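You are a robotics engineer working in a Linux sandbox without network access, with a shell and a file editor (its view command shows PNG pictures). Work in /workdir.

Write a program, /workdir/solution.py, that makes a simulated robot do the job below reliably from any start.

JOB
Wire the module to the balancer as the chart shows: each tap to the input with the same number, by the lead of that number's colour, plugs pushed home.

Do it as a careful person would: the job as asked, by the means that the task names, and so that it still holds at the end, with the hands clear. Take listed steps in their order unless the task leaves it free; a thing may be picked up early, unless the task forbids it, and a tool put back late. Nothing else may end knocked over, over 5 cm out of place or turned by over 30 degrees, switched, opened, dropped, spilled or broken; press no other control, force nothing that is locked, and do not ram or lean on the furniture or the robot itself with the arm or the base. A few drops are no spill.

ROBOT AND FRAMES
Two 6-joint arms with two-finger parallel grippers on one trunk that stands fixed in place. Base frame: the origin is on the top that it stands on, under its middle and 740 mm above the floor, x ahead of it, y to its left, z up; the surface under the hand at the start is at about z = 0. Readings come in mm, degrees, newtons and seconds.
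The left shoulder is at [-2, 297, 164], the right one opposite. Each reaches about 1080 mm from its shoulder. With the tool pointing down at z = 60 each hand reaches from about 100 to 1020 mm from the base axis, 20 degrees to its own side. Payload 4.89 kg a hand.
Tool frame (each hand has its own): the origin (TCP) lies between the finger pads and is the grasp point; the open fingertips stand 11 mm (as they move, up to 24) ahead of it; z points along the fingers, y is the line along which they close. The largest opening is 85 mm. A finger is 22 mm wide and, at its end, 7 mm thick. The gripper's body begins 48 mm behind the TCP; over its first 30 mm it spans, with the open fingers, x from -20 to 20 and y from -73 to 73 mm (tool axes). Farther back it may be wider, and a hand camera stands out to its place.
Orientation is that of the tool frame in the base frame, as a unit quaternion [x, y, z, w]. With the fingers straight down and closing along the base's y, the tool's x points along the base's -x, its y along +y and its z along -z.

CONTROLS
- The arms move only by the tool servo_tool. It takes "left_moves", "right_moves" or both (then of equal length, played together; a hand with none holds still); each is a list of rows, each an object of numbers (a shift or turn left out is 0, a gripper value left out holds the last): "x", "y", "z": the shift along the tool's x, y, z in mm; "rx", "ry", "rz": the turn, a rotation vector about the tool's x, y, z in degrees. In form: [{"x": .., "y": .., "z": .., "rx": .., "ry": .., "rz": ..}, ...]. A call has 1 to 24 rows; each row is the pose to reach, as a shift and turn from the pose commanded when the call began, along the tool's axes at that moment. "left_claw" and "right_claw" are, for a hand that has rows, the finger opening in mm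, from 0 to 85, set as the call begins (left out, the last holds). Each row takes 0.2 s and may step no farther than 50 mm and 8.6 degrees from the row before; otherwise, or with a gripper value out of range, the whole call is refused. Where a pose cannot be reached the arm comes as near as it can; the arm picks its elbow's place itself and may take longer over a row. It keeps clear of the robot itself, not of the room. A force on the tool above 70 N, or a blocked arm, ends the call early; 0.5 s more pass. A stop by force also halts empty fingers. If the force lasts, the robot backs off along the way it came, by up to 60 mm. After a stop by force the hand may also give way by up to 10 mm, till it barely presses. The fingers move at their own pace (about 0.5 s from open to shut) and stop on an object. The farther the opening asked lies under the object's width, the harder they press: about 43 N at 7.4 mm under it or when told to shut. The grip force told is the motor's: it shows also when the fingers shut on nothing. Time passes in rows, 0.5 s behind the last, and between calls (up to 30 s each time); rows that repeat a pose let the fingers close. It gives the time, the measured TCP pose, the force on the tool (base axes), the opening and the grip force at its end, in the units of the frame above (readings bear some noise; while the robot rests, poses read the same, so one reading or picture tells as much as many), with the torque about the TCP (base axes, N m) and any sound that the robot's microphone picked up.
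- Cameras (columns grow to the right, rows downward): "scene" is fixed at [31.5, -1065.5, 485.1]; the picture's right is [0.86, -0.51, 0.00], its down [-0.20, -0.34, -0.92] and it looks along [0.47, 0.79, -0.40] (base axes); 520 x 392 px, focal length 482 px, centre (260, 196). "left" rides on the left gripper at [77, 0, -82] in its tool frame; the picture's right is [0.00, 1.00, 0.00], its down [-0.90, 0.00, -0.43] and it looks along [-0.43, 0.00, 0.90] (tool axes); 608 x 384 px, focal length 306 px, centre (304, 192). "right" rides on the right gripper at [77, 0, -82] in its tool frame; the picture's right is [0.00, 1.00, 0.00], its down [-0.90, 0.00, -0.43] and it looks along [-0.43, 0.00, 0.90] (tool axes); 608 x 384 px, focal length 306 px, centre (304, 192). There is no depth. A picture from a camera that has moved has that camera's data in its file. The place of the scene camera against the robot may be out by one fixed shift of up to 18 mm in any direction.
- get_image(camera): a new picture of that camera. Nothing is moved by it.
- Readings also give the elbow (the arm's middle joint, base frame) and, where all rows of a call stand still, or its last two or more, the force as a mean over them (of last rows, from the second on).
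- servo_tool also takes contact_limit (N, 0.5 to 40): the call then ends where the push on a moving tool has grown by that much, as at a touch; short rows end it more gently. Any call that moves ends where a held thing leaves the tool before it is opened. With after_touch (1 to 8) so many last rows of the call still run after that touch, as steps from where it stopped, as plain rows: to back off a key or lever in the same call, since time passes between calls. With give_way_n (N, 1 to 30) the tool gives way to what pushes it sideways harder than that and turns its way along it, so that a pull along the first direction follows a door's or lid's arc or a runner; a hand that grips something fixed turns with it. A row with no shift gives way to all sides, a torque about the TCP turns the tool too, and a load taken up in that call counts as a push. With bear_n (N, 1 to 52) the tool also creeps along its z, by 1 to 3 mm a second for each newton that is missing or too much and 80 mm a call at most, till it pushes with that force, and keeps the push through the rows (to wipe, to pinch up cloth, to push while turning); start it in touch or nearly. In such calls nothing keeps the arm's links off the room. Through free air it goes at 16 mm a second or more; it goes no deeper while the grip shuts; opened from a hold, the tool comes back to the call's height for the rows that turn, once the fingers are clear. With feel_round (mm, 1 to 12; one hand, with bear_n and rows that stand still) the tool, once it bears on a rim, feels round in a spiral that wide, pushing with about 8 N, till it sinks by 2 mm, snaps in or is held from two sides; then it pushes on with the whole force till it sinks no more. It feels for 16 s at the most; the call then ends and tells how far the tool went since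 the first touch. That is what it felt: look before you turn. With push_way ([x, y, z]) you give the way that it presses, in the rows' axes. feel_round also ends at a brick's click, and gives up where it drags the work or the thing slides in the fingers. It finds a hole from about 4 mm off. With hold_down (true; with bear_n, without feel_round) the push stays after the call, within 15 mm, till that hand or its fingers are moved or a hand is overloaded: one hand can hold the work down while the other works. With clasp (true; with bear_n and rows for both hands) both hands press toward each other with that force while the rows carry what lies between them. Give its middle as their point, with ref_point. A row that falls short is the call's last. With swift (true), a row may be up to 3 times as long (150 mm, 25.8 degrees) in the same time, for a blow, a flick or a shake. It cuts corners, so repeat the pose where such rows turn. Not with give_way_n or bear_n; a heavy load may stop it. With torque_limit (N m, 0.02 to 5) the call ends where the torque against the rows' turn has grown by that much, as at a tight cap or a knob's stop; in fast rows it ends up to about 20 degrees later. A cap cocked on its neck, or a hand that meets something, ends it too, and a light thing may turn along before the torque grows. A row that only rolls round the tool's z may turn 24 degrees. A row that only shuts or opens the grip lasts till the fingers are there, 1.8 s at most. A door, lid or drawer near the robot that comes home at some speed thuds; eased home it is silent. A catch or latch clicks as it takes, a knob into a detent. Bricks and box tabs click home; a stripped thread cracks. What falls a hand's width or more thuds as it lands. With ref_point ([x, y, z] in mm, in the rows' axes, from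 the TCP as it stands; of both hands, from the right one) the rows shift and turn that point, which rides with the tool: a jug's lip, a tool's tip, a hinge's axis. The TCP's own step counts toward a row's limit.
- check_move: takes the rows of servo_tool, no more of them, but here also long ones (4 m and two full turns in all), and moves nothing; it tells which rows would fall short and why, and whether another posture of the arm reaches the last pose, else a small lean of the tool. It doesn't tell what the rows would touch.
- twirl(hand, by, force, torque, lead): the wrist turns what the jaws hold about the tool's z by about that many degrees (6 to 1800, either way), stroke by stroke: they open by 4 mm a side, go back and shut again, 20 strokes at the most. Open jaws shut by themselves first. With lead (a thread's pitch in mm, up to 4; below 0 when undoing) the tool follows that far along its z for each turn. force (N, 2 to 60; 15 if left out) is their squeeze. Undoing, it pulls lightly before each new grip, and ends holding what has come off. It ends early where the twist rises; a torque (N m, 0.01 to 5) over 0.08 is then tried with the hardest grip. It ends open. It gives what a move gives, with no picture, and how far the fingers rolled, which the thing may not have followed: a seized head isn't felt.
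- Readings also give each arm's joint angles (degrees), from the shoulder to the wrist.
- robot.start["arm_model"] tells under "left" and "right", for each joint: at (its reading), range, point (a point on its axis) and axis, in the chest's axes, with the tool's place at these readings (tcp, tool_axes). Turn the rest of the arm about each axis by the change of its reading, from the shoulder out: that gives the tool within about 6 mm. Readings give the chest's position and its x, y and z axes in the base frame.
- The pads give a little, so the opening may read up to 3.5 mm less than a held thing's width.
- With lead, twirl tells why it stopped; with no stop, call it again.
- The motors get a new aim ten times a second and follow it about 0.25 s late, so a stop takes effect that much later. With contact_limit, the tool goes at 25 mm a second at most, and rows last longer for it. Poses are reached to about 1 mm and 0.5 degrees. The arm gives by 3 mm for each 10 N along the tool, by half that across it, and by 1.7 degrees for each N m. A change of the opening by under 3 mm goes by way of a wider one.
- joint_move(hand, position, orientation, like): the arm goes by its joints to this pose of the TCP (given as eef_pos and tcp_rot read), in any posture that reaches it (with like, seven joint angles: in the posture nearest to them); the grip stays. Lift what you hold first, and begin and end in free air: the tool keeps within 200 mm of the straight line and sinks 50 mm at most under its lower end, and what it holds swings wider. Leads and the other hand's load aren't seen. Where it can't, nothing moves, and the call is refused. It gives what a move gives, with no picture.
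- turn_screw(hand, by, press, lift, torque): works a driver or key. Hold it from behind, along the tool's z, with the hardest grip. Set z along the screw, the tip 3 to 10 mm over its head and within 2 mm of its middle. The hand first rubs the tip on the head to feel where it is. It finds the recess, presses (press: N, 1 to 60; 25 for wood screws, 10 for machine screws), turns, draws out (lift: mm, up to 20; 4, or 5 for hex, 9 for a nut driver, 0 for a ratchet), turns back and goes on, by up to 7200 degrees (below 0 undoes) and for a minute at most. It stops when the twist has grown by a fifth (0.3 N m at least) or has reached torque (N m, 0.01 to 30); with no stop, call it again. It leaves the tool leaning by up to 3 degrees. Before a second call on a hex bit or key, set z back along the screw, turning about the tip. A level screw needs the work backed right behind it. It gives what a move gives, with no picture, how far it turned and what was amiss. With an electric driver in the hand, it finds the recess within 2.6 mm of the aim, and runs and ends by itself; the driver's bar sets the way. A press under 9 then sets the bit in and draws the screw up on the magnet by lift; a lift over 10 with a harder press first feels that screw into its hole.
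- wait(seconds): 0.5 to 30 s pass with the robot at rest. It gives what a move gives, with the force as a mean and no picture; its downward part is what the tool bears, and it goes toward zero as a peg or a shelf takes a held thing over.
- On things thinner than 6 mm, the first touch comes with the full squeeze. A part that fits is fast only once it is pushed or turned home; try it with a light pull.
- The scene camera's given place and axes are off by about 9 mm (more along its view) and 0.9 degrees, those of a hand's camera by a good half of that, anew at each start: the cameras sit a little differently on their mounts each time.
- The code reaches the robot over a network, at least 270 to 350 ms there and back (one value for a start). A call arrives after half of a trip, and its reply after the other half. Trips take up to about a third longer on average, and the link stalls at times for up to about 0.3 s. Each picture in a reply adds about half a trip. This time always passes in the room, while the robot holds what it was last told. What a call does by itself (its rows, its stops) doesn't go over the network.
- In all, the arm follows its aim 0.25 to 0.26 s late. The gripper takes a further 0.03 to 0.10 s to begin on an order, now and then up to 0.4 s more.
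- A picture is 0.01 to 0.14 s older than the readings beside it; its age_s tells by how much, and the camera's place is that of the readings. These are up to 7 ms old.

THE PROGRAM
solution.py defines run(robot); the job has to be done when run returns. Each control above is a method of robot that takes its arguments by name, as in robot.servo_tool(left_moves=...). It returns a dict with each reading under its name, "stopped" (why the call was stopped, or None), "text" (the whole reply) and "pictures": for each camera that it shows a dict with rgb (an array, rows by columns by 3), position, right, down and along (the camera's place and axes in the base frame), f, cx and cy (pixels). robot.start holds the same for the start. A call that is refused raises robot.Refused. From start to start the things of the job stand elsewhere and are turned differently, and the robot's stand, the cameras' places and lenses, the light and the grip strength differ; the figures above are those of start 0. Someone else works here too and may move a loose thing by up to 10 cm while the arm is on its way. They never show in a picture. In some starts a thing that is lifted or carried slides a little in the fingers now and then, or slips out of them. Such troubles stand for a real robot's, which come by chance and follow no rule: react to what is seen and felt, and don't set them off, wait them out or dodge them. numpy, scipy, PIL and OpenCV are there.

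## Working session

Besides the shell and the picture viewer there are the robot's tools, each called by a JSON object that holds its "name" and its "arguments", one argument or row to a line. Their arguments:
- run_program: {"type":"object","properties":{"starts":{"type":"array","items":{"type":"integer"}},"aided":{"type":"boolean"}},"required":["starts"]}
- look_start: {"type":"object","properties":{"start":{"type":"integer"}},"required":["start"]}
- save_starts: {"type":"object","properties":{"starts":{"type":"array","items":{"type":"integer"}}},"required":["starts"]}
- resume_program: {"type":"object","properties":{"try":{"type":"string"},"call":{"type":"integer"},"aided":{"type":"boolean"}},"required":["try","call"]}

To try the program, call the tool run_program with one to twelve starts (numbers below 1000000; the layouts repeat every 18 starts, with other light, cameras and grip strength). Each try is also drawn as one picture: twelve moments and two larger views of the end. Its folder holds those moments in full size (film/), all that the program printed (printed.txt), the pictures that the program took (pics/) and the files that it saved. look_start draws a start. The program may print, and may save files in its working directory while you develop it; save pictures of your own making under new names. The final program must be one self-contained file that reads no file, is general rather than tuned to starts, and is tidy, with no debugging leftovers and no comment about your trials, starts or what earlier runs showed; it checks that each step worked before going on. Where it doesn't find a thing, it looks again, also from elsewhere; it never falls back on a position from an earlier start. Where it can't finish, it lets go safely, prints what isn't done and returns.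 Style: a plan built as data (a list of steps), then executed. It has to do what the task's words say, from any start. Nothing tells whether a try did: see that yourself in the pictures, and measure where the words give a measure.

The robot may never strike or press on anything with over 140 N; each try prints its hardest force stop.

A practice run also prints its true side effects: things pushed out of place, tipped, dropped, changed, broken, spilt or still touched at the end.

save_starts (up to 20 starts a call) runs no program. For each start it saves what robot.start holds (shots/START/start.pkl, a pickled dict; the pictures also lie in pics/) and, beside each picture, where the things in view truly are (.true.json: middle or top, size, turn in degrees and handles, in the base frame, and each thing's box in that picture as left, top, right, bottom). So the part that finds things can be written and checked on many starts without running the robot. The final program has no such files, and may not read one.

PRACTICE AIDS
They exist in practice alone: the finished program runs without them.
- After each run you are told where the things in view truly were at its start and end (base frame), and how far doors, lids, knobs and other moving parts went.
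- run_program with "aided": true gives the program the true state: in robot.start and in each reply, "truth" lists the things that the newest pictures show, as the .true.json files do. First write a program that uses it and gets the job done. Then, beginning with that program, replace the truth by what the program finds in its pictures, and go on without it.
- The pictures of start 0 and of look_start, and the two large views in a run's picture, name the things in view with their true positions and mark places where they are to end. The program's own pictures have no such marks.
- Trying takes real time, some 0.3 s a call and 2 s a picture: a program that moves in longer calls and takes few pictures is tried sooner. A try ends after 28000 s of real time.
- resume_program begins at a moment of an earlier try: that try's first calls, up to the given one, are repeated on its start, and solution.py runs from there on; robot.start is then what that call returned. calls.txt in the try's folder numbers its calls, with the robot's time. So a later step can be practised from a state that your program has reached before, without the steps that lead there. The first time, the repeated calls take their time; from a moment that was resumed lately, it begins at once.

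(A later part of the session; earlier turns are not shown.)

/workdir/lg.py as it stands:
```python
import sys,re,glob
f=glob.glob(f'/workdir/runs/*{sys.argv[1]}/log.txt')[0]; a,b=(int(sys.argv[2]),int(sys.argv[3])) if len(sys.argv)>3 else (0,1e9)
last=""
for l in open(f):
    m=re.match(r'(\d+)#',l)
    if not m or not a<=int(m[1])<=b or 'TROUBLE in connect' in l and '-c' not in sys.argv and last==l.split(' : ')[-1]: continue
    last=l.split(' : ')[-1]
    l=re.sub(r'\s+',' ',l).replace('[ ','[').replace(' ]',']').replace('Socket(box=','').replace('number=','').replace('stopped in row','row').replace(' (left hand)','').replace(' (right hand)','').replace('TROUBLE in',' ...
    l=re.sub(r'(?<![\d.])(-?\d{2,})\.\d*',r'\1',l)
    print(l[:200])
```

```bash
cd /workdir; for S in 1 19 2 3 21 9 27 5; do echo "=== $S"; python3 lg.py 023_start$S | grep -E 'grasp|pull' | head -40; done
```

```text
=== 1
64#39 grasp lead right -9.42 y [-1. 0.1 -0.] z [-0. -0.5 -0.9] True width 0.1 58 
91#53 grasp lead right -9.46 y [0.8 0.6 -0.] z [-0. -0. -1.] True width 0.2 89 
118#68 grasp lead right -8.25 y [-0. 1. 0.] z [-0. -0. -1.] True width 0.0 71 
=== 19
63#44 grasp lead right -6.73 y [-0.3 0.9 0.] z [-0. -0. -1.] True width 2.4 50 
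67#47 pull taut 50 [-0.3 -0.4 -0.7] v 17 
90#62 pull 60:37/1 60:51/2 60:35/4 60:55/4 60:37/5 60:51/6 60:41/5 w 2.7 v 18 
114#77 pull 60:43/4 60:35/5 60:53/6 60:37/5 60:50/5 60:34/5 60:56/5 w 2.7 v 19 
137#92 pull 60:35/3 60:55/4 60:40/6 60:45/6 60:37/5 60:50/5 60:35/4 w 2.7 v 20 
161#107 pull 60:55/5 60:33/4 60:57/5 60:35/4 60:54/6 60:42/1 60:45/6 w 2.7 v 21 
164#109 pull last 49 row 4: the force on the tool changed by as much as was asked; the commanded pose now lies on the rows line, as far along as the tool got 22 
178#119 pull AFTER [393 -326 17] [393 -328 13] 
=== 2
76#46 grasp lead right -7.84 y [-0. 1. 0.] z [-0. -0. -1.] True width 2.5 51 
80#49 pull taut 48 [0.1 0.4 -1.1] v 19 
87#54 pull 60:53/4 10:37/1 w 2.5 v 20 
87#54 pull FREE? 1 
88#56 pull last 38 None 21 
=== 3
70#46 grasp lead right -7.48 y [0.4 0.9 -0.2] z [-0.5 0. -0.9] True width 1.9 50 
74#49 pull taut 46 [-0.1 -0.2 -0.2] v 19 
98#64 pull 60:34/6 60:56/6 60:34/5 60:54/4 60:33/5 60:55/3 60:32/5 w 1.9 v 20 
124#79 pull 60:55/3 60:32/6 60:55/4 60:33/4 60:55/3 60:32/7 60:55/3 w 1.9 v 21 
149#94 pull 60:33/6 60:55/5 60:32/5 60:55/3 60:32/5 60:55/2 60:32/7 w 1.9 v 22 
176#109 pull 60:55/2 60:32/6 60:55/3 60:32/5 60:55/2 60:32/5 60:55/2 w 1.9 v 23 
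178#111 pull last 54 row 4: the force on the tool changed by as much as was asked; the commanded pose now lies on the rows line, as far along as the tool got 24 
196#123 pull AFTER [449 -328 10] [449 -327 8.9] 
=== 21
72#42 grasp lead right -7.22 y [-0. 1. 0.] z [-0. -0. -1.] True width 2.2 50 
75#45 pull taut 47 [-0.8 0.4 5.2] v 17 
100#60 pull 60:56/4 20:45/5 60:51/5 10:45/7 60:55/5 20:43/5 60:53/5 w 2.2 v 18 
125#75 pull 60:39/6 60:44/6 30:49/6 60:55/4 20:44/6 60:51/5 10:46/6 w 2.2 v 19 
150#90 pull 60:55/3 20:44/6 60:53/4 60:40/6 60:45/7 30:49/7 60:54/2 w 2.2 v 20 
175#105 pull 20:44/6 60:50/5 10:47/7 60:54/4 20:45/4 60:53/6 60:40/6 w 2.2 v 21 
178#107 pull last 46 row 4: the force on the tool changed by as much as was asked; the commanded pose now lies on the rows line, as far along as the tool got 22 
198#117 pull AFTER [225 -250 12] [225 -250 10] 
=== 9
64#43 grasp lead right -9.25 y [-0.9 0.4 0.] z [-0. -0. -1.] True width 0.2 73 
93#61 grasp lead right -8.97 y [-0.7 0.7 0.] z [-0. -0. -1.] True width 2.7 52 
98#64 pull taut 59 [-0.4 -0.1 -1.3] v 23 
122#79 pull 60:46/4 60:62/6 60:45/4 60:61/4 60:44/4 60:61/3 60:44/6 w 2.7 v 24 
148#94 pull 60:61/5 60:43/3 60:62/8 60:44/6 60:61/4 60:43/4 60:62/6 w 2.7 v 25 
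174#109 pull 60:44/4 60:62/7 60:44/5 60:61/6 60:43/4 60:61/5 60:43/5 w 2.7 v 26 
200#124 pull 60:62/8 60:44/4 60:62/7 60:44/5 60:61/6 60:44/6 60:61/8 w 2.7 v 27 
203#126 pull last 62 row 4: the force on the tool changed by as much as was asked; the commanded pose now lies on the rows line, as far along as the tool got 28 
224#140 pull AFTER [509 -425 13] [509 -425 13] 
=== 27
62#41 grasp lead right -8.99 y [-0.9 0.4 0.] z [-0. -0. -1.] True width 0.0 71 
79#54 no grasp 
101#67 grasp lead right -9.68 y [-0.5 0.8 -0.3] z [0.5 -0. -0.9] True width 0.0 54 
=== 5
72#47 grasp lead left -13 y [0.8 0.7 -0.] z [-0. -0. -1.] True width 2.8 99 
80#50 pull taut 125 [-0.9 0.5 -4.3] v 20 
115#65 pull 60:126/5 30:121/7 60:126/4 30:121/6 60:126/4 30:121/4 60:126/4 w 2.8 v 21 
151#80 pull 30:123/1 60:127/5 30:127/1 60:128/4 30:131/4 60:129/4 30:133/5 w 2.8 v 22 
189#95 pull 60:130/4 30:134/2 60:132/5 30:139/3 60:133/4 30:143/6 60:134/4 w 1.9 v 23 
207#102 pull 30:145/6 60:135/4 30:168/1 w 0.0 v 24 
207#102 pull FREE? 23 
212#104 pull last 202 None 25 
232#114 pull AFTER [177 -262 12] None 
```

```bash
cd /workdir; cat src/p8_hands.py
```

```text
# ---------------------------------------------------------------- handling

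PUSH_LIMIT, HOVER, RELEASE, WELCOME = 22.0, 48.0, 20.5, 30.0


class Handler:
    """Takes, passes, carries and seats one plug at a time."""

    def __init__(self, rig, bench):
        self.rig, self.bench = rig, bench
        self.hand = self.kind = self.colour = self.grip = None

    def plug(self):
        return self.rig.at[self.hand] @ self.grip

    def hang(self):
        """How much lead there is between the fingers and the plug."""
        return distance(self.grip[:3, 3], UP * TIP) if self.kind == "lead" else 0.0

    def seating(self, hand, grip, socket):
        """The yaw at which this hand can seat a plug that it holds like this, and the cost; None if there is none."""
        for yaw, cost in ((0, 0), (-12, 1), (12, 1), (180, 6), (168, 7), (192, 7)):
            tool = self.bench.seated(socket, yaw) @ inverse(grip)
            if self.rig.gap(hand, [tool, shifted(tool, UP * (HOVER + PIN_LENGTH))], RELEASE, 1).min() > 0:
                return yaw, cost
        return None

    def shut(self, hand, kind):
        low, high = WIDTHS[kind]
        return low < self.rig.claw(hand, 0) < high

    def holds(self):
        low, high = WIDTHS[self.kind]
        return max(low - 0.5, 0.5) < self.rig.opening[self.hand] < high + 1

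    def check_hold(self):
        if not self.holds():
            raise Trouble(f"the plug slipped in the {self.hand} hand")

    def approach(self, hand, goal, slack):
        """Move in along the fingers, gently.  False if something was in the way."""
        rig = self.rig
        if rig.settle(hand, backed(goal, 16), 0.8, 7):
            for _ in range(2):
                short = (goal[:3, 3] - rig.at[hand][:3, 3]) @ goal[:3, 2]
                if short < 0.6 or not rig.line(hand, backed(rig.aim[hand], -short), 3.5, contact_limit=6):
                    break
        return distance(rig.at[hand][:3, 3], goal[:3, 3]) < slack

    def withdraw(self, hand, opening, by=55):
        self.rig.claw(hand, opening)
        self.rig.line(hand, backed(self.rig.aim[hand], by), 25)

    def take(self, grasp, T, colour, anchor):
        """Pick the plug up; anchor is where the other end of its lead is held fast, if it is."""
        rig, hand = self.rig, grasp.hand
        rig.park(OTHER[hand], [grasp.T, backed(grasp.T, 48)])
        rig.travel(hand, backed(grasp.T, 48), grasp.opening)
        if not self.approach(hand, grasp.T, 3.5 if grasp.kind == "pin" else 6):
            self.withdraw(hand, grasp.opening)
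            raise Trouble("the fingers met something on the way in")
        tool = rig.at[hand]
        if not self.shut(hand, grasp.kind):
            width = rig.opening[hand]
            self.withdraw(hand, max(grasp.opening, width + 5))
            raise Trouble(f"the fingers shut to {width} mm")
        self.hand, self.kind, self.colour = hand, grasp.kind, colour
        self.grip = self.centred(inverse(tool) @ T, grasp.kind)
        rig.loads[hand] = Load(np.clip(self.hang(), 25, 60), anchor, LEASH - 0.5 * self.hang())
        out = -T[:3, 2] if T[2, 2] < -0.9 and self.kind == "top" else UP
        risen = rig.line(hand, shifted(rig.aim[hand], 32 * out), 8, contact_limit=PUSH_LIMIT)
        self.check_hold()
        if not risen and rig.stopped:
            raise Trouble("the plug does not come up")

    @staticmethod
    def centred(grip, kind):
        """The grip once the pads have squared the plug up between them."""
        if kind not in PINCHED:
            return grip
        middle = PINCHED[kind].mean(axis=0)
        x = np.cross([0, np.sign(grip[1, 1]), 0], grip[:3, 2]) if kind == "top" else grip[:3, 0]
        axes = frame(grip[:3, 2] * [1, 0, 1], x)
        return pose(carry(grip, middle) * [1, 0, 1] - axes @ middle, axes)

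    def carry_to(self, goal):
        self.rig.travel(self.hand, goal)
        self.check_hold()

    def measure(self, views):
        """Find anew how the plug sits in the fingers."""
        grip, quality = fit_held(views, self.colour, self.rig.at[self.hand], self.grip, self.kind)
        if quality < 0.2 and self.kind == "pin":
            raise Trouble("the plug is not seen in the hand")
        if quality > 0.1:
            self.grip = grip

    def tow(self, stuck, side):
        """Walk the held plug outward, so that the lead drags its other plug from where it is stuck into the open."""
        x, y = self.bench.rows["balancer"][:2]
        places = np.mgrid[-100:451:50, 250:701:50, 110:111].reshape(3, -1).T * [1, side, 1] + [x, y, 0]
        dragged = places + unit(stuck - places) * np.minimum(np.linalg.norm(stuck - places, axis=1), LEASH)[:, None]
        order = np.argsort(np.linalg.norm(dragged - [x + 95, y + side * 280, 0], axis=1))
        for place, yaw in itertools.product(places[order[:40]], (0, -45, 45)):
            with contextlib.suppress(NoWay):
                return self.carry_to(pose(place, turn(UP, yaw) @ self.rig.aim[self.hand][:3, :3]))

    def receiving_grips(self, hand, socket):
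        """The grips from behind (tool in the plug's frame) with which this hand can seat the plug, with their costs."""
        ways = [(grip, self.seating(hand, inverse(grip), socket)) for grip in top_grips()]
        return [(grip, way[1] + 2.0 * (grip[0, 0] > 0)) for grip, way in ways if way is not None]

    @staticmethod
    def fitting(grips, giver, tool, T, spare):
        """Those of the receiving grips that leave the two hands this much room while the giver holds the plug at T."""
        giving = posture(giver, tool, 22)
        return [(grip, cost) for grip, cost in grips if hands_gap(giving, posture(OTHER[giver], T @ grip, WELCOME))[0] > spare]

    def meetings(self, socket):
        """Poses of the plug in the air at which the other hand can take it over, the best first."""
        rig, giver, taker = self.rig, self.hand, OTHER[self.hand]
        target, here, anchor = self.bench.seated(socket)[:3, 3], self.plug()[:3, 3], rig.loads[giver].anchor
        x, y = self.bench.rows["balancer"][:2]
        upright = frame(UP, self.grip[2, :3]).T
        axes = np.array([frame(turn(UP, 90 * SIDE[giver] + heading) @ turn([0, 1, 0], slope) @ [1, 0, 0], -UP) @ upright
                         for heading in range(-60, 61, 20) for slope in (35, 45, 55)])
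        places = np.mgrid[20:171:75, -300:301:60, 140:231:45].reshape(3, -1).T + [x, y, 0]
        cost = np.linalg.norm(places - here, axis=1) + np.linalg.norm(places - target, axis=1) + 0.6 * places[:, 2]
        cost += 2 * np.maximum((places[:, 1] - target[1]) * np.sign(target[1] - here[1]), 0)
        usable = np.min([space.gap(places) for space in rig.loose], axis=0) > 55
        if anchor is not None:
            usable &= np.linalg.norm(places - anchor, axis=1) < LEASH - 45
        found, grips = [], self.fitting(self.receiving_grips(taker, socket), giver, rig.at[giver], self.plug(), 0)
        for k in [k for k in np.argsort(cost) if usable[k] and grips]:
            poses = np.array([pose(places[k], turned) for turned in axes])
            tools = poses @ inverse(self.grip)
            giving, leaving = posture(giver, tools, 22), rig.gap(giver, tools @ pose([0, 0, -70]), 22)
            gaps = np.minimum(rig.gap(giver, tools, 22, 15), leaving)
            swing = np.abs(giving.joints[:, 5] - rig.standing(giver).joints[0, 5])
            for grip, extra in grips:
                room = np.min([gaps] + [rig.gap(taker, poses @ backed(grip, by), WELCOME, 15, giving) for by in (0, 75)], axis=0)
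                costs = cost[k] + 40 * extra + 0.2 * swing + 100 * np.abs(poses[:, 2, 2] + 0.707) - 8 * np.minimum(room, 12)
                found += [(costs[n], poses[n], grip) for n in np.argsort(costs) if room[n] > 0][:1]
            if len(found) >= 12:
                break
        return [option[1:] for option in sorted(found, key=lambda option: option[0])]

    def hand_over(self, socket):
        """Pass the plug, held by its pin, to the other hand, which takes it from behind."""
        tried = []
        for _ in range(6):
            for meeting, grip in self.meetings(socket):
                if all(distance(meeting[:3, 3], place) > 1 for place in tried):
                    tried.append(meeting[:3, 3])
                    with contextlib.suppress(NoWay):
                        self.carry_to(meeting @ inverse(self.grip))
                        return self.receive(socket, grip)
                    break
        raise Trouble("the plug could not be handed over")

    def receive(self, socket, grip):
        rig, bench, giver, taker = self.rig, self.bench, self.hand, OTHER[self.hand]
        views = [bench.look(giver)]
        for _ in range(3):
            standby = backed(self.plug() @ grip, 70)
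            rig.travel(taker, standby, WELCOME)
            views.append(bench.look(taker))
            self.measure(views)
            grips = [(cost + 0.05 * angle_between(self.plug() @ way, standby), way)
                     for way, cost in self.receiving_grips(taker, socket)
                     if rig.gap(taker, [self.plug() @ backed(way, by) for by in (0, 35, 70)], WELCOME, 5, rig.standing(giver)).min() > -3]
            if not grips:
                raise NoWay("the other hand cannot reach the plug")
            grip = min(grips, key=lambda option: option[0])[1]
            if angle_between(self.plug() @ grip, standby) < 20:
                break
        T = self.plug()
        rig.line(taker, backed(T @ grip, 40), 20)
        reached, tool = self.approach(taker, T @ grip, 5), rig.at[taker]
        if not (reached and self.shut(taker, "top")):
            self.withdraw(taker, WELCOME, 70)
            self.check_hold()
            raise NoWay("the other hand did not get hold of the plug")
        self.hand, self.kind, self.grip = taker, "top", self.centred(inverse(tool) @ T, "top")
        rig.loads[taker] = rig.loads.pop(giver)
        self.withdraw(giver, 22, 70)
        self.check_hold()

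    def inspect(self, socket):
        """Measure the grip, with the hand's own camera and from the side.  Gives the row of sockets as seen, or None."""
        bench, T = self.bench, self.plug()
        views = [bench.look(self.hand)]
        with contextlib.suppress(Trouble):
            views.append(bench.near_look(OTHER[self.hand], carry(T, [0, 0, 25]),
                                         lambda ways: 80 * np.minimum(np.abs(ways @ T[:3, 1]), 0.78), 200.0))
        rows = [bench.row_seen(view, socket.box) for view in views]
        row = next((row for row in rows if row is not None), None)
        for view, own in zip(views, rows):
            if own is not None:
                view.move(bench.seated(socket, 0, row)[:3, 3] - bench.seated(socket, 0, own)[:3, 3])
        self.measure(views)
        if socket.box == "module" and not bench.follow_module(views):
            bench.find_module_again()
        return row

    def insert(self, socket):
        """Carry the plug, held from behind, to its socket and push it home."""
        rig, bench, hand = self.rig, self.bench, self.hand
        for _ in range(4):
            way = self.seating(hand, self.grip, socket)
            if way is None:
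                raise Trouble(f"the {hand} hand cannot reach the socket")
            tool = bench.seated(socket, way[0]) @ inverse(self.grip)
            rig.park(OTHER[hand], [tool, shifted(tool, UP * 80)])
            self.carry_to(shifted(tool, UP * (HOVER + PIN_LENGTH)))
            home = bench.seated(socket, way[0], self.inspect(socket))
            if distance(home[:2, 3], self.plug()[:2, 3]) > 25:
                continue
            snaps, pops = rig.times_heard("snap"), rig.times_heard("pop")
            if self.push_in(home):
                self.let_go(RELEASE)
                if rig.times_heard("snap") > snaps and rig.times_heard("pop") == pops or self.press(socket):
                    return
                raise Trouble("the plug did not stay in its socket")
            rig.line(hand, shifted(rig.aim[hand], UP * (home[2, 3] + HOVER + PIN_LENGTH - self.plug()[2, 3])), 10)
            self.check_hold()
        raise Trouble("the plug does not go in")

    def push_in(self, home):
        """Lower the pin into the socket and push.  True if it is in, at least far enough to stand by itself."""
        rig, hand = self.rig, self.hand

        def short():
            return self.plug()[2, 3] - home[2, 3]

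        tool = home @ inverse(self.grip)
        if rig.gap(hand, tool, RELEASE, -9, rig.standing(OTHER[hand]))[0] < 0:
            rig.park(OTHER[hand], [tool])
        if not rig.settle(hand, shifted(tool, UP * (PIN_LENGTH + 3.5)), 0.55, CARRY_LIMIT):
            return False
        rig.line(hand, shifted(rig.aim[hand], UP * -11), 2, contact_limit=6)
        if short() > PIN_LENGTH - 4:
            rig.line(hand, shifted(rig.aim[hand], UP * 2))
            rig.play({hand: [rig.aim[hand]] * 2}, bear_n=16, feel_round=4, push_way=list(-rig.aim[hand][2, :3]))
        if 1 < short() < PIN_LENGTH - 4:
            rig.line(hand, shifted(rig.aim[hand], UP * -(short() + 9)), 3, contact_limit=PUSH_LIMIT)
        self.check_hold()
        return short() < 9

    def press(self, socket):
        """Push on the back of the plug in this socket with shut fingers.  True if there is one and it is home."""
        rig, home = self.rig, self.bench.seated(socket)
        for hand, side in itertools.product(sorted(HANDS, key=lambda hand: hand != nearest_hand(home[:3, 3])), (-1, 1)):
            tool = reaching(carry(home, -UP * BODY[2]), -UP, side * home[:3, 0], 0)
            if rig.gap(hand, [tool, backed(tool, 40)], 0, 1).min() > 0:
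                snaps = rig.times_heard("snap")
                rig.park(OTHER[hand], [tool, backed(tool, 40)])
                rig.travel(hand, backed(tool, 40), 0)
                rig.settle(hand, backed(tool, 18), 1.2, PUSH_LIMIT)
                for limit in (PUSH_LIMIT, 34):
                    rig.line(hand, backed(tool, -0.5 * limit), 3, contact_limit=limit)
                    height = rig.at[hand][2, 3] - tool[2, 3]
                    if height < 1.8:
                        break
                rig.line(hand, backed(tool, 50), 25)
                return -3.5 < height < 5 or rig.times_heard("snap") > snaps
        raise Trouble("no hand can press the plug")

    def let_go(self, opening):
        hand, self.hand = self.hand, None
        del self.rig.loads[hand]
        self.withdraw(hand, opening)

    def put_down(self, place, toward):
        """Lay the held plug on the mat at this place, with its lead running toward that point if the arm allows."""
        rig, hand, hang = self.rig, self.hand, self.hang()
        axes = rig.aim[hand][:3, :3]
        if self.kind == "top":
            axes = turn(np.cross(UP, self.plug()[:3, 0]) @ axes[:, 1] * axes[:, 1], 35) @ axes
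        points = np.vstack([finger_points(25)] + [carry(self.grip, OUTLINE)] * (self.kind != "lead"))
        height = 3 + 5 * (self.kind == "lead") - (points @ axes[2]).min()
        options = []
        for yaw in range(-150, 181, 30):
            turned = turn(UP, yaw) @ axes
            run = unit(turned @ (UP * TIP - self.grip[:3, 3] if hang else self.grip[:3, 0]) * [1, 1, 0])
            tool = pose((place - turned @ self.grip[:3, 3]) * [1, 1, 0] + UP * height, turned)
            above = shifted(tool, UP * max(70, hang + 20) - run * max(hang - 45, 0))
            if rig.gap(hand, [tool, above], 25, 2).min() > 0:
                options.append((0.005 * abs(yaw) - run @ unit((toward - place) * [1, 1, 0]), tool, above))
        for _, tool, above in sorted(options, key=lambda option: option[0]):
            with contextlib.suppress(NoWay):
                rig.park(OTHER[hand], [tool, above])
                self.carry_to(above)
                rig.line(hand, tool, 5, contact_limit=6)
                return self.let_go(25)
        raise NoWay("there is no way to lay the plug down")

    def give_up(self):
        """Lower whatever is held till it rests on something, and let it go."""
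        rig, hand = self.rig, self.hand
        if rig.opening[hand] > 0.5:
            way = [shifted(rig.aim[hand], UP * -by) for by in range(0, 300, 5)]
            way = list(itertools.takewhile(lambda T: rig.gap(hand, T, 25, 6, rig.standing(OTHER[hand]))[0] > 0, way))
            if way:
                rig.play({hand: way}, contact_limit=5)
        self.let_go(25)
```

```bash
cd /workdir; cat src/p9_job.py; cat src/p7_grasp.py
```

```text
# ---------------------------------------------------------------- the job

ORDER = (4, 3, 2, 1, 5, 6, 7, 8)
ROUNDS = 4
Step = namedtuple("Step", "title action arguments tries")
Find = namedtuple("Find", "point socket anchor")


class Lead:
    """One lead: its sockets, its colour, and what has been tried on it."""

    def __init__(self, number, colour):
        self.sockets, self.colour = [Socket(box, number) for box in SOCKET_TOP], colour
        self.side = 1 if number < 4 else -1
        self.failures, self.places, self.stuck, self.hints = [], [], None, []

    def setbacks(self, point):
        """The tool poses that have failed on the plug at this point."""
        return [tool for place, tool in self.failures if distance(place, point) < 25]


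class Job:
    def __init__(self, robot):
        self.rig = Rig(robot)
        self.bench = Bench(self.rig)
        self.handler = Handler(self.rig, self.bench)
        self.leads, self.views, self.checked = [], [], False

    def find_boxes(self):
        if not self.bench.tables:
            self.bench.find_boxes()

    def read_chart(self):
        if not self.bench.tables:
            raise Trouble("the boxes have not been found")
        if not self.leads:
            self.leads = [Lead(number, colour) for number, colour in enumerate(self.bench.read_chart())]

    def open_sockets(self, lead):
        return [socket for socket in lead.sockets if socket not in self.bench.plugged]

    def place(self, socket):
        return self.bench.seated(socket)[:3, 3]

    def loose(self, point):
        return all(distance(point, self.place(socket)) > 18 for socket in self.bench.plugged)

    def standing(self, point, slack):
        """Whether a plug with its middle here stands in a hole or a socket."""
        holes = np.vstack([self.bench.holes()] + [self.bench.sockets(box) for box in SOCKET_TOP])
        return np.linalg.norm(holes + UP * BODY[2] - point, axis=1).min() < slack

    def surveys(self, lead):
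        """Sets of pictures in which the lead's plugs may show: first its side of the bench, then farther afield."""
        bench, (x, y) = self.bench, self.bench.rows["balancer"][:2]
        for side, eyes in ((lead.side, [(70, 260, 0), (260, 260, 8)]), (lead.side, [(90, 60, 0), (250, 60, 5), (-20, 100, -12)]),
                           (lead.side, [(-10, 330, -15), (130, 470, 0), (300, 420, 15)]), (-lead.side, [(70, 260, 0), (260, 260, 8)])):
            poses = [looking(np.array([x + ahead, y + side * aside, 390]), lean) for ahead, aside, lean in eyes]
            for hand in HANDS[::side]:
                self.rig.park(OTHER[hand], poses)
                self.views = bench.try_looks(hand, poses)
                if self.views:
                    yield self.views
                    break

    def candidates(self, lead, views):
        """Places where a loose plug of this lead seems to be, the one to take first at the front."""
        bench, sockets = self.bench, self.open_sockets(lead)
        points = lead.hints + bench.standing_spots(views, lead.colour)
        points += [spot for spot, _ in bench.spots(views, lead.colour)
                   if self.loose(spot) and all(distance(spot, point) > 35 for point in points)]
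        if len(sockets) == 1:
            anchor = self.place(next(socket for socket in lead.sockets if socket not in sockets))
            return [Find(point, sockets[0], anchor) for point in points if distance(point, anchor) < LEASH + 70][:4]
        options = []
        for rank, point in enumerate(points[:4]):
            other = points[0 if rank else min(1, len(points) - 1)]
            anchor = other if other is not point and self.standing(other, 14) else None
            cramped = min(thing.gap(point) for thing in bench.things()[:2]) < 60
            cost = 400 * len(lead.setbacks(point)) + 1000 * (rank > 1) - 150 * self.standing(point, 14) - 200 * cramped
            cost -= 300 * (rank < len(lead.hints))
            pulls = [max(distance(other, self.place(socket)) - 270, 0) * (1 if anchor is None else 5)
                     + 0.3 * abs(point[0] - self.place(socket)[0]) - 1000 * (distance(point, self.place(socket)) < 14)
                     for socket in sockets]
            options.append((cost + min(pulls), Find(point, sockets[np.argmin(pulls)], anchor)))
        return [find for _, find in sorted(options, key=lambda option: option[0])]

    def study(self, lead, point):
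        """Look closely at a place.  Gives the pose of the lead's plug there and the pictures, or None."""
        bench, views, standing = self.bench, [], self.standing(point, 1)
        for count in range(1, 6):
            views.append(bench.close_look(point, views))
            if count > 1 and not standing:
                spots = [spot for spot, _ in bench.spots(views, lead.colour, 2)
                         if distance(spot[:2], point[:2]) < 60 and self.loose(spot)]
                if not spots and count > 2:
                    return None
                point = spots[0] if spots else point
            if count > 2:
                holes = np.vstack([bench.holes()] + [self.place(socket) - UP * BODY[2] for socket in self.open_sockets(lead)])
                fit = fit_plug(views, lead.colour, point, bench.things(), holes)
                quality = fit.quality + 0.28 * (self.standing(fit.T[:3, 3], 4) and fit.T[2, 2] < -0.95)
                if quality < 0.4 or not self.loose(fit.T[:3, 3]):
                    return None
                if quality > 0.5 and (fit.lead > 0.025 or count == 5):
                    return fit.T, views
        return None

    def finds(self, lead):
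        """Places worth a close look, survey after survey; a plug that is known to be stuck comes last."""
        seen, stuck = [], []
        for count, views in enumerate(self.surveys(lead)):
            if count == 0 and not self.bench.follow_module(views):
                self.bench.find_module_again()
            for find in self.candidates(lead, views):
                if all(distance(find.point, point) > 20 for point in seen):
                    seen.append(find.point)
                    if lead.stuck is not None and distance(find.point, lead.stuck) < 40:
                        stuck.append(find)
                    else:
                        yield find
        yield from stuck

    def locate(self, lead):
        """Find a loose plug of the lead.  Gives its pose, the close pictures of it, and what was found from afar."""
        for find in self.finds(lead):
            with contextlib.suppress(Trouble):
                found = self.study(lead, find.point)
                if found is not None:
                    return *found, find
        self.call_for_tow(lead, np.mean([self.place(socket) for socket in lead.sockets], axis=0) * [1, 1, 0])
        raise Trouble("no loose plug of it was found")

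    def call_for_tow(self, lead, point):
        """Have the lead's other plug taken next, out of its socket if need be, to drag this one into the open."""
        lead.stuck = point
        for socket in lead.sockets:
            if self.bench.plugged.pop(socket, None):
                lead.hints = [self.place(socket)]

    def choose(self, lead, T, views, find):
        """The best grasp, and whether the plug can go to the socket from it without being laid down."""
        handler, setbacks, best = self.handler, lead.setbacks(T[:3, 3]), (-np.inf, None, False)
        in_reach = find.anchor is None or distance(find.anchor, self.place(find.socket) + UP * 70) < LEASH
        takers = {hand: handler.receiving_grips(OTHER[hand], find.socket) for hand in HANDS}
        for reach in (60, 120):
            for grasp in rank_grasps(self.rig, T, *clutter(views, T, lead.colour, reach), reach > 60):
                if grasp.merit <= best[0]:
                    break
                way = handler.seating(grasp.hand, inverse(grasp.T) @ T, find.socket) if grasp.kind == "top" else None
                passable = grasp.kind == "pin" and handler.fitting(takers[grasp.hand], grasp.hand, grasp.T, T, 2)
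                direct = in_reach and bool(way or passable)
                cost = (way[1] if way else 0) + (3 * len(setbacks) if direct else 9 * (grasp.kind in PINCHED))
                cost += 3 * sum(distance(grasp.T[:3, 3], tool[:3, 3]) < 10 and angle_between(grasp.T, tool) < 20 for tool in setbacks)
                best = max(best, (grasp.merit - cost, grasp, direct), key=lambda option: option[0])
            if best[0] > -9:
                break
        return best[1:]

    def connect(self, lead):
        """Take a loose plug of the lead and seat it or, if it lies badly, lay it down in a better place."""
        handler = self.handler
        T, views, find = self.locate(lead)
        point, lead.hints, self.checked = T[:3, 3], [], False
        grasp, direct = self.choose(lead, T, views, find)
        if grasp is None or len(lead.setbacks(point)) % 4 == 3:
            lead.failures.append((point, T))
            self.call_for_tow(lead, point)
            raise Trouble("its plug cannot be taken where it lies")
        towing = lead.stuck is not None and distance(lead.stuck, point) > 40 and len(self.open_sockets(lead)) == 2
        try:
            handler.take(grasp, T, lead.colour, None if towing else find.anchor)
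            if towing:
                handler.tow(lead.stuck, lead.side)
            lead.stuck = None
            if not direct:
                return self.lay_down(lead, point)
            if grasp.kind == "pin":
                handler.hand_over(find.socket)
            handler.insert(find.socket)
            self.bench.plugged[find.socket] = lead.colour
        except Trouble:
            lead.failures.append((point, grasp.T))
            if handler.hand is not None and handler.holds():
                with contextlib.suppress(Trouble):
                    self.lay_down(lead, point)
            raise

    def lay_down(self, lead, origin):
        handler = self.handler
        load = self.rig.loads[handler.hand]
        for place in self.bench.free_places(self.views, lead.colour, origin, load, handler.hand, lead.places + [origin]):
            with contextlib.suppress(NoWay):
                handler.put_down(place, origin if load.anchor is None else load.anchor)
                lead.places.append(place)
                lead.hints = [place + UP * 4]
                return
        raise Trouble("there is no place to lay the plug down")

    def wire(self, number):
        if not self.leads:
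            raise Trouble("the chart has not been read")
        lead = self.leads[number - 1]
        for _ in range(6):
            if self.open_sockets(lead):
                self.connect(lead)
        if self.open_sockets(lead):
            raise Trouble("its plug does not come to lie well")

    def check(self):
        """Press on every seated plug; one that is not there any more counts as loose again."""
        if self.bench.plugged and not self.checked:
            self.bench.find_module_again()
            missing = [socket for socket in sorted(self.bench.plugged) if not self.handler.press(socket)]
            for socket in missing:
                del self.bench.plugged[socket]
            self.checked = True

    def retire(self):
        for hand in HANDS:
            self.rig.travel(hand, PARKING[hand][0], 85)

    def undone(self):
        if not self.leads:
            return ["all of the wiring"]
        return [f"{lead.colour} lead to the {socket.box}" for lead in self.leads for socket in self.open_sockets(lead)]

    def execute(self, step):
        for _ in range(step.tries):
            try:
                return step.action(self, *step.arguments)
            except Trouble as trouble:
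                print(f"{step.title}: {trouble}")
                if self.handler.hand is not None:
                    with contextlib.suppress(Trouble):
                        self.handler.give_up()


def run(robot):
    plan = [Step("find the boxes", Job.find_boxes, (), 2), Step("read the chart", Job.read_chart, (), 2)]
    plan += [Step(f"wire lead {number}", Job.wire, (number,), 7) for number in ORDER]
    plan += [Step("press every plug home", Job.check, (), 2), Step("clear the hands", Job.retire, (), 3)]
    job = Job(robot)
    for _ in range(ROUNDS):
        for step in plan:
            job.execute(step)
        if not job.undone():
            print("All eight leads are wired.")
            return
    print("Not done:", ", ".join(job.undone()))


# ---------------------------------------------------------------- grasps

TIP = fingertip(0)
WIDTHS = {"top": (11.3, 14.0), "pin": (2.6, 5.2), "body": (10.5, 19.0), "lead": (0.7, 7.5)}
Grasp = namedtuple("Grasp", "merit kind hand T opening")


def clutter(views, T, colour, reach):
    """Points on leads and other plugs within reach of this plug, and which of them have its colour."""
    shape = (reach + 1, reach + 1, reach // 3 + 15)
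    corner = np.array([T[0, 3] - reach, T[1, 3] - reach, max(T[2, 3] - shape[2], 2)])
    cells = np.indices(shape, np.int16).reshape(3, -1).T
    parts = [Box(T, 2 * BODY + 2), Box(T @ pose([0, 0, 25]), [6, 6, 21])]
    for view in views:
        painted = view.shares[..., :BACKDROP].max(axis=2) > 50
        cells = np.vstack([some[view.sample(painted, view.project(corner + 2 * some)) | ~view.sees(corner + 2 * some, 0)]
                           for some in np.array_split(cells, len(cells) // 50000 + 1)])
    alive, votes = np.ones((len(cells), 8), bool), np.zeros((len(cells), 8), np.int8)
    for view in views:
        points = corner + 2 * cells
        shares = view.shares[..., :8].copy()
        shares[..., PAINT_INDEX["yellow"]] += view.shares[..., PAINT_INDEX["gold"]]
        shares = cv2.morphologyEx(shares, cv2.MORPH_OPEN, np.ones((3, 3), np.uint8))
        pixels = view.project(points)
        body, pin = (part.hit(view.eye, points - view.eye)[0] for part in parts)
        seen = view.sees(points, 0) & (np.minimum(body, pin) > 1)
        alive &= ~seen[:, None] | (view.sample(shares, pixels) > 100)
        telling = np.tile(seen[:, None], 8)
        telling[:, PAINT_INDEX["white"]] &= np.isinf(view.sample(view.known_depth, pixels))
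        telling[:, PAINT_INDEX["yellow"]] &= np.isinf(pin)
        telling[:, PAINT_INDEX[colour]] &= np.isinf(body)
        cells, alive, votes = (a[alive.any(axis=1)] for a in (cells, alive, votes + telling))
    points = corner + 2.0 * cells
    alive &= (votes >= 2) & (np.min([part.gap(points) for part in parts], axis=0) > 2)[:, None]
    for flags in alive.T:
        grid = np.zeros(shape, bool)
        grid[tuple(cells[flags].T)] = True
        lumps = ndimage.label(grid, np.ones((3, 3, 3)))[0][tuple(cells[flags].T)]
        flags[flags] = np.bincount(lumps)[lumps] >= 16
    return points[alive.any(axis=1)], alive[alive.any(axis=1), PAINT_INDEX[colour]]


def reaching(point, z, x, depth):
    """The tool pose whose fingertips reach this far past the point."""
    return pose(point + (depth - TIP) * unit(z), frame(z, x))


def top_grips(pitches=(0,), depths=(24,)):
    """Grips from behind on the narrow sides of the body, as tool poses in the plug's frame."""
    return [reaching(np.array([0, 0, depth - 11 * abs(np.sin(np.radians(pitch))) - BODY[2]]), turn([0, 1, 0], pitch) @ UP,
                     np.array([side, 0.0, 0.0]), 0) for side in (-1, 1) for pitch in pitches for depth in depths]


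def off_the_mat(tool, opening):
    """The tool pose, drawn back as far as it takes for the fingertips to clear the mat, and how far that is."""
    lowest = carry(tool, finger_points(opening))[:, 2].min()
    by = max(0.9 - lowest, 0) / max(-tool[2, 2], 0.1)
    return backed(tool, by), by


def grasp_options(T, lead, leaning):
    """Ways to take a plug, as (kind, tool pose, opening, cost); lead holds points on its lead."""
    pin, options = T[:3, 2], []
    for grip in top_grips((0, -16, 16, -32, 32), (24, 18, 14)):
        cost = 2.5 * (grip[0, 0] > 0) + 5 * abs(grip[0, 2]) + 0.2 * abs(grip[2, 3] + 16)
        options += [("top", T @ grip, opening, cost + 0.2 * (23 - opening)) for opening in (23, 19)]
    if abs(pin[2]) < 0.8:
        square, upright = frame(pin, -UP)[:, 0], np.degrees(np.arcsin(pin[2]))
        for roll, pitch in itertools.product((0, -12, 12, -25, 25, -40, 40), (0, upright, -14, 14, -28, 28)):
            z = turn(pin, roll) @ turn(np.cross(pin, square), pitch) @ square
            for along, depth, opening in itertools.product((29, 31, 33), (3.5, 7), (17, 11)):
                tool, _ = off_the_mat(reaching(carry(T, [0, 0, along]), z, -pin, depth), opening)
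                held = carry(inverse(tool) @ T, PIN_POINTS)
                hold = np.sort(np.minimum(TIP - held[:, 2], 5) * (np.abs(held[:, 0]) < 11.5))[-4:]
                if hold.min() > 1.6:
                    options.append(("pin", tool, opening, 6 + 0.04 * abs(pitch) + 0.5 * (along - 29) - 0.8 * hold.mean()
                                    + 0.25 * (17 - opening)))
    for axis, along, side, lean in itertools.product((0, 1), (0, -9), (-1, 1), (0, -30, 30)):
        if abs(T[2, axis]) < 0.6 and (axis, along) != (0, 0):
            z = turn(T[:3, axis], lean) @ frame(T[:3, axis], -UP)[:, 0]
            tool, by = off_the_mat(reaching(carry(T, [0, 0, along]), z, side * np.cross(T[:3, axis], z), 5), 25)
            options += [("body", backed(tool, more), 25, 11 + 0.3 * (by + more)) for more in (0, 3) if by + more < 6]
    boot = carry(T, [17, 0, BOOT_AT])
    leans = [-UP] + [turn(UP, yaw) @ turn([0, 1, 0], 28) @ -UP for yaw in range(0, 360, 90) if leaning]
    _, firsts = np.unique(lead // 9, axis=0, return_index=True)
    for point in lead[firsts]:
        near = lead[np.linalg.norm(lead - point, axis=1) < 9]
        if len(near) >= 10:
            point = near.mean(axis=0)
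            _, extent, (way, *_) = np.linalg.svd(near - point, full_matrices=False)
            if extent[1] < 0.55 * extent[0]:
                for side, z, (depth, opening) in itertools.product((-1, 1), leans, ((9, 19), (7, 13), (3, 13))):
                    if abs(z @ way) < 0.8:
                        tool, by = off_the_mat(reaching(point, z, side * way, depth), opening)
                        cost = 12.5 + 0.06 * distance(point, boot) - 0.3 * (depth - by) - 0.1 * (opening - 13)
                        options.append(("lead", tool, opening, cost))
    return options


@functools.cache
def finger_points(opening):
    """Points on the outside of both fingers (tool frame)."""
    cells = np.array(list(itertools.product((-1, 0, 1), (-1, 1), (-0.3, 0.3, 0.7, 1))))
    points = np.vstack([middle + cells * size / 2 for middle, size in list(finger_blocks(opening))[:2]])
    return np.vstack([points, points * [1, -1, 1]])


def rank_grasps(rig, T, points, own, leaning):
    """The grasps of this plug that the hands can make, the best first; points lie on what is in the way."""
    things = [solid for solid in rig.solids if solid.gap(T[:3, 3]) < 200]
    plug = carry(T, np.vstack([np.mgrid[-1:1.1:0.5, -1:1.1:0.5, -1:1.1:0.25].reshape(3, -1).T * BODY, BOOT_POINTS[:4]]))
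    options, rated = grasp_options(T, points[own], leaning), []
    apart = ~own | (Box(T @ pose([12, 0, BOOT_AT]), [16, 4, 4]).gap(points) > 5)
    points, own = points[apart], own[apart]
    for kind, tool, opening, cost in options:
        slant = np.degrees(np.arccos(np.clip(-tool[2, 2], -1, 1)))
        fingers = carry(tool, finger_points(opening))
        room = min([thing.gap(fingers).min() for thing in things] + [9])
        if slant > 52 or fingers[:, 2].min() < 0.6 or room < 0.8:
            continue
        back = inverse(tool)
        if kind in ("pin", "lead"):
            body = carry(back, plug)
            if min(hand_gap(body, 4).min(), hand_gap(body, opening).min()) < 1.2:
                continue
        local = carry(back, points)
        local, same = (a[(np.abs(local[:, 0]) < 19) & (local[:, 2] < TIP + 4)] for a in (local, own))
        if kind == "lead":
            local = local[~same | (np.abs(local[:, 1]) > 5)]
        gaps = np.sort(np.append(hand_gap(local, opening), [9] * 5))
        caught = (np.abs(local[:, 0]) < 11.5) & (np.abs(local[:, 1]) < opening / 2) & (local[:, 2] < TIP - 0.5)
        merit = np.clip(gaps[4], 0, 3) + 1.2 * min(room, 3) - cost - 0.07 * slant
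        merit -= 7 * min(np.sum(gaps < 0) / 25, 1.5) + 13 * min(caught.sum() / 16, 1)
        rated.append((merit, kind, tool, opening))
    rated = sorted(rated, key=lambda option: -option[0])
    grasps = []
    for hand, kind in itertools.product(HANDS, WIDTHS):
        best = [option for option in rated if option[1] == kind][:300 if leaning else 80]
        if best:
            tools = np.array([option[2] for option in best])
            clear = np.all([rig.gap(hand, tools @ pose([0, 0, -by]), 20, -1) > 0 for by in (0, 25, 60)], axis=0)
            far = 0.004 * distance(T[:3, 3], SHOULDER * [1, -SIDE[hand], 0])
            grasps += [Grasp(merit - far, kind, hand, tool, opening)
                       for (merit, _, tool, opening), ok in zip(best, clear) if ok]
    return sorted(grasps, key=lambda grasp: -grasp.merit)
```

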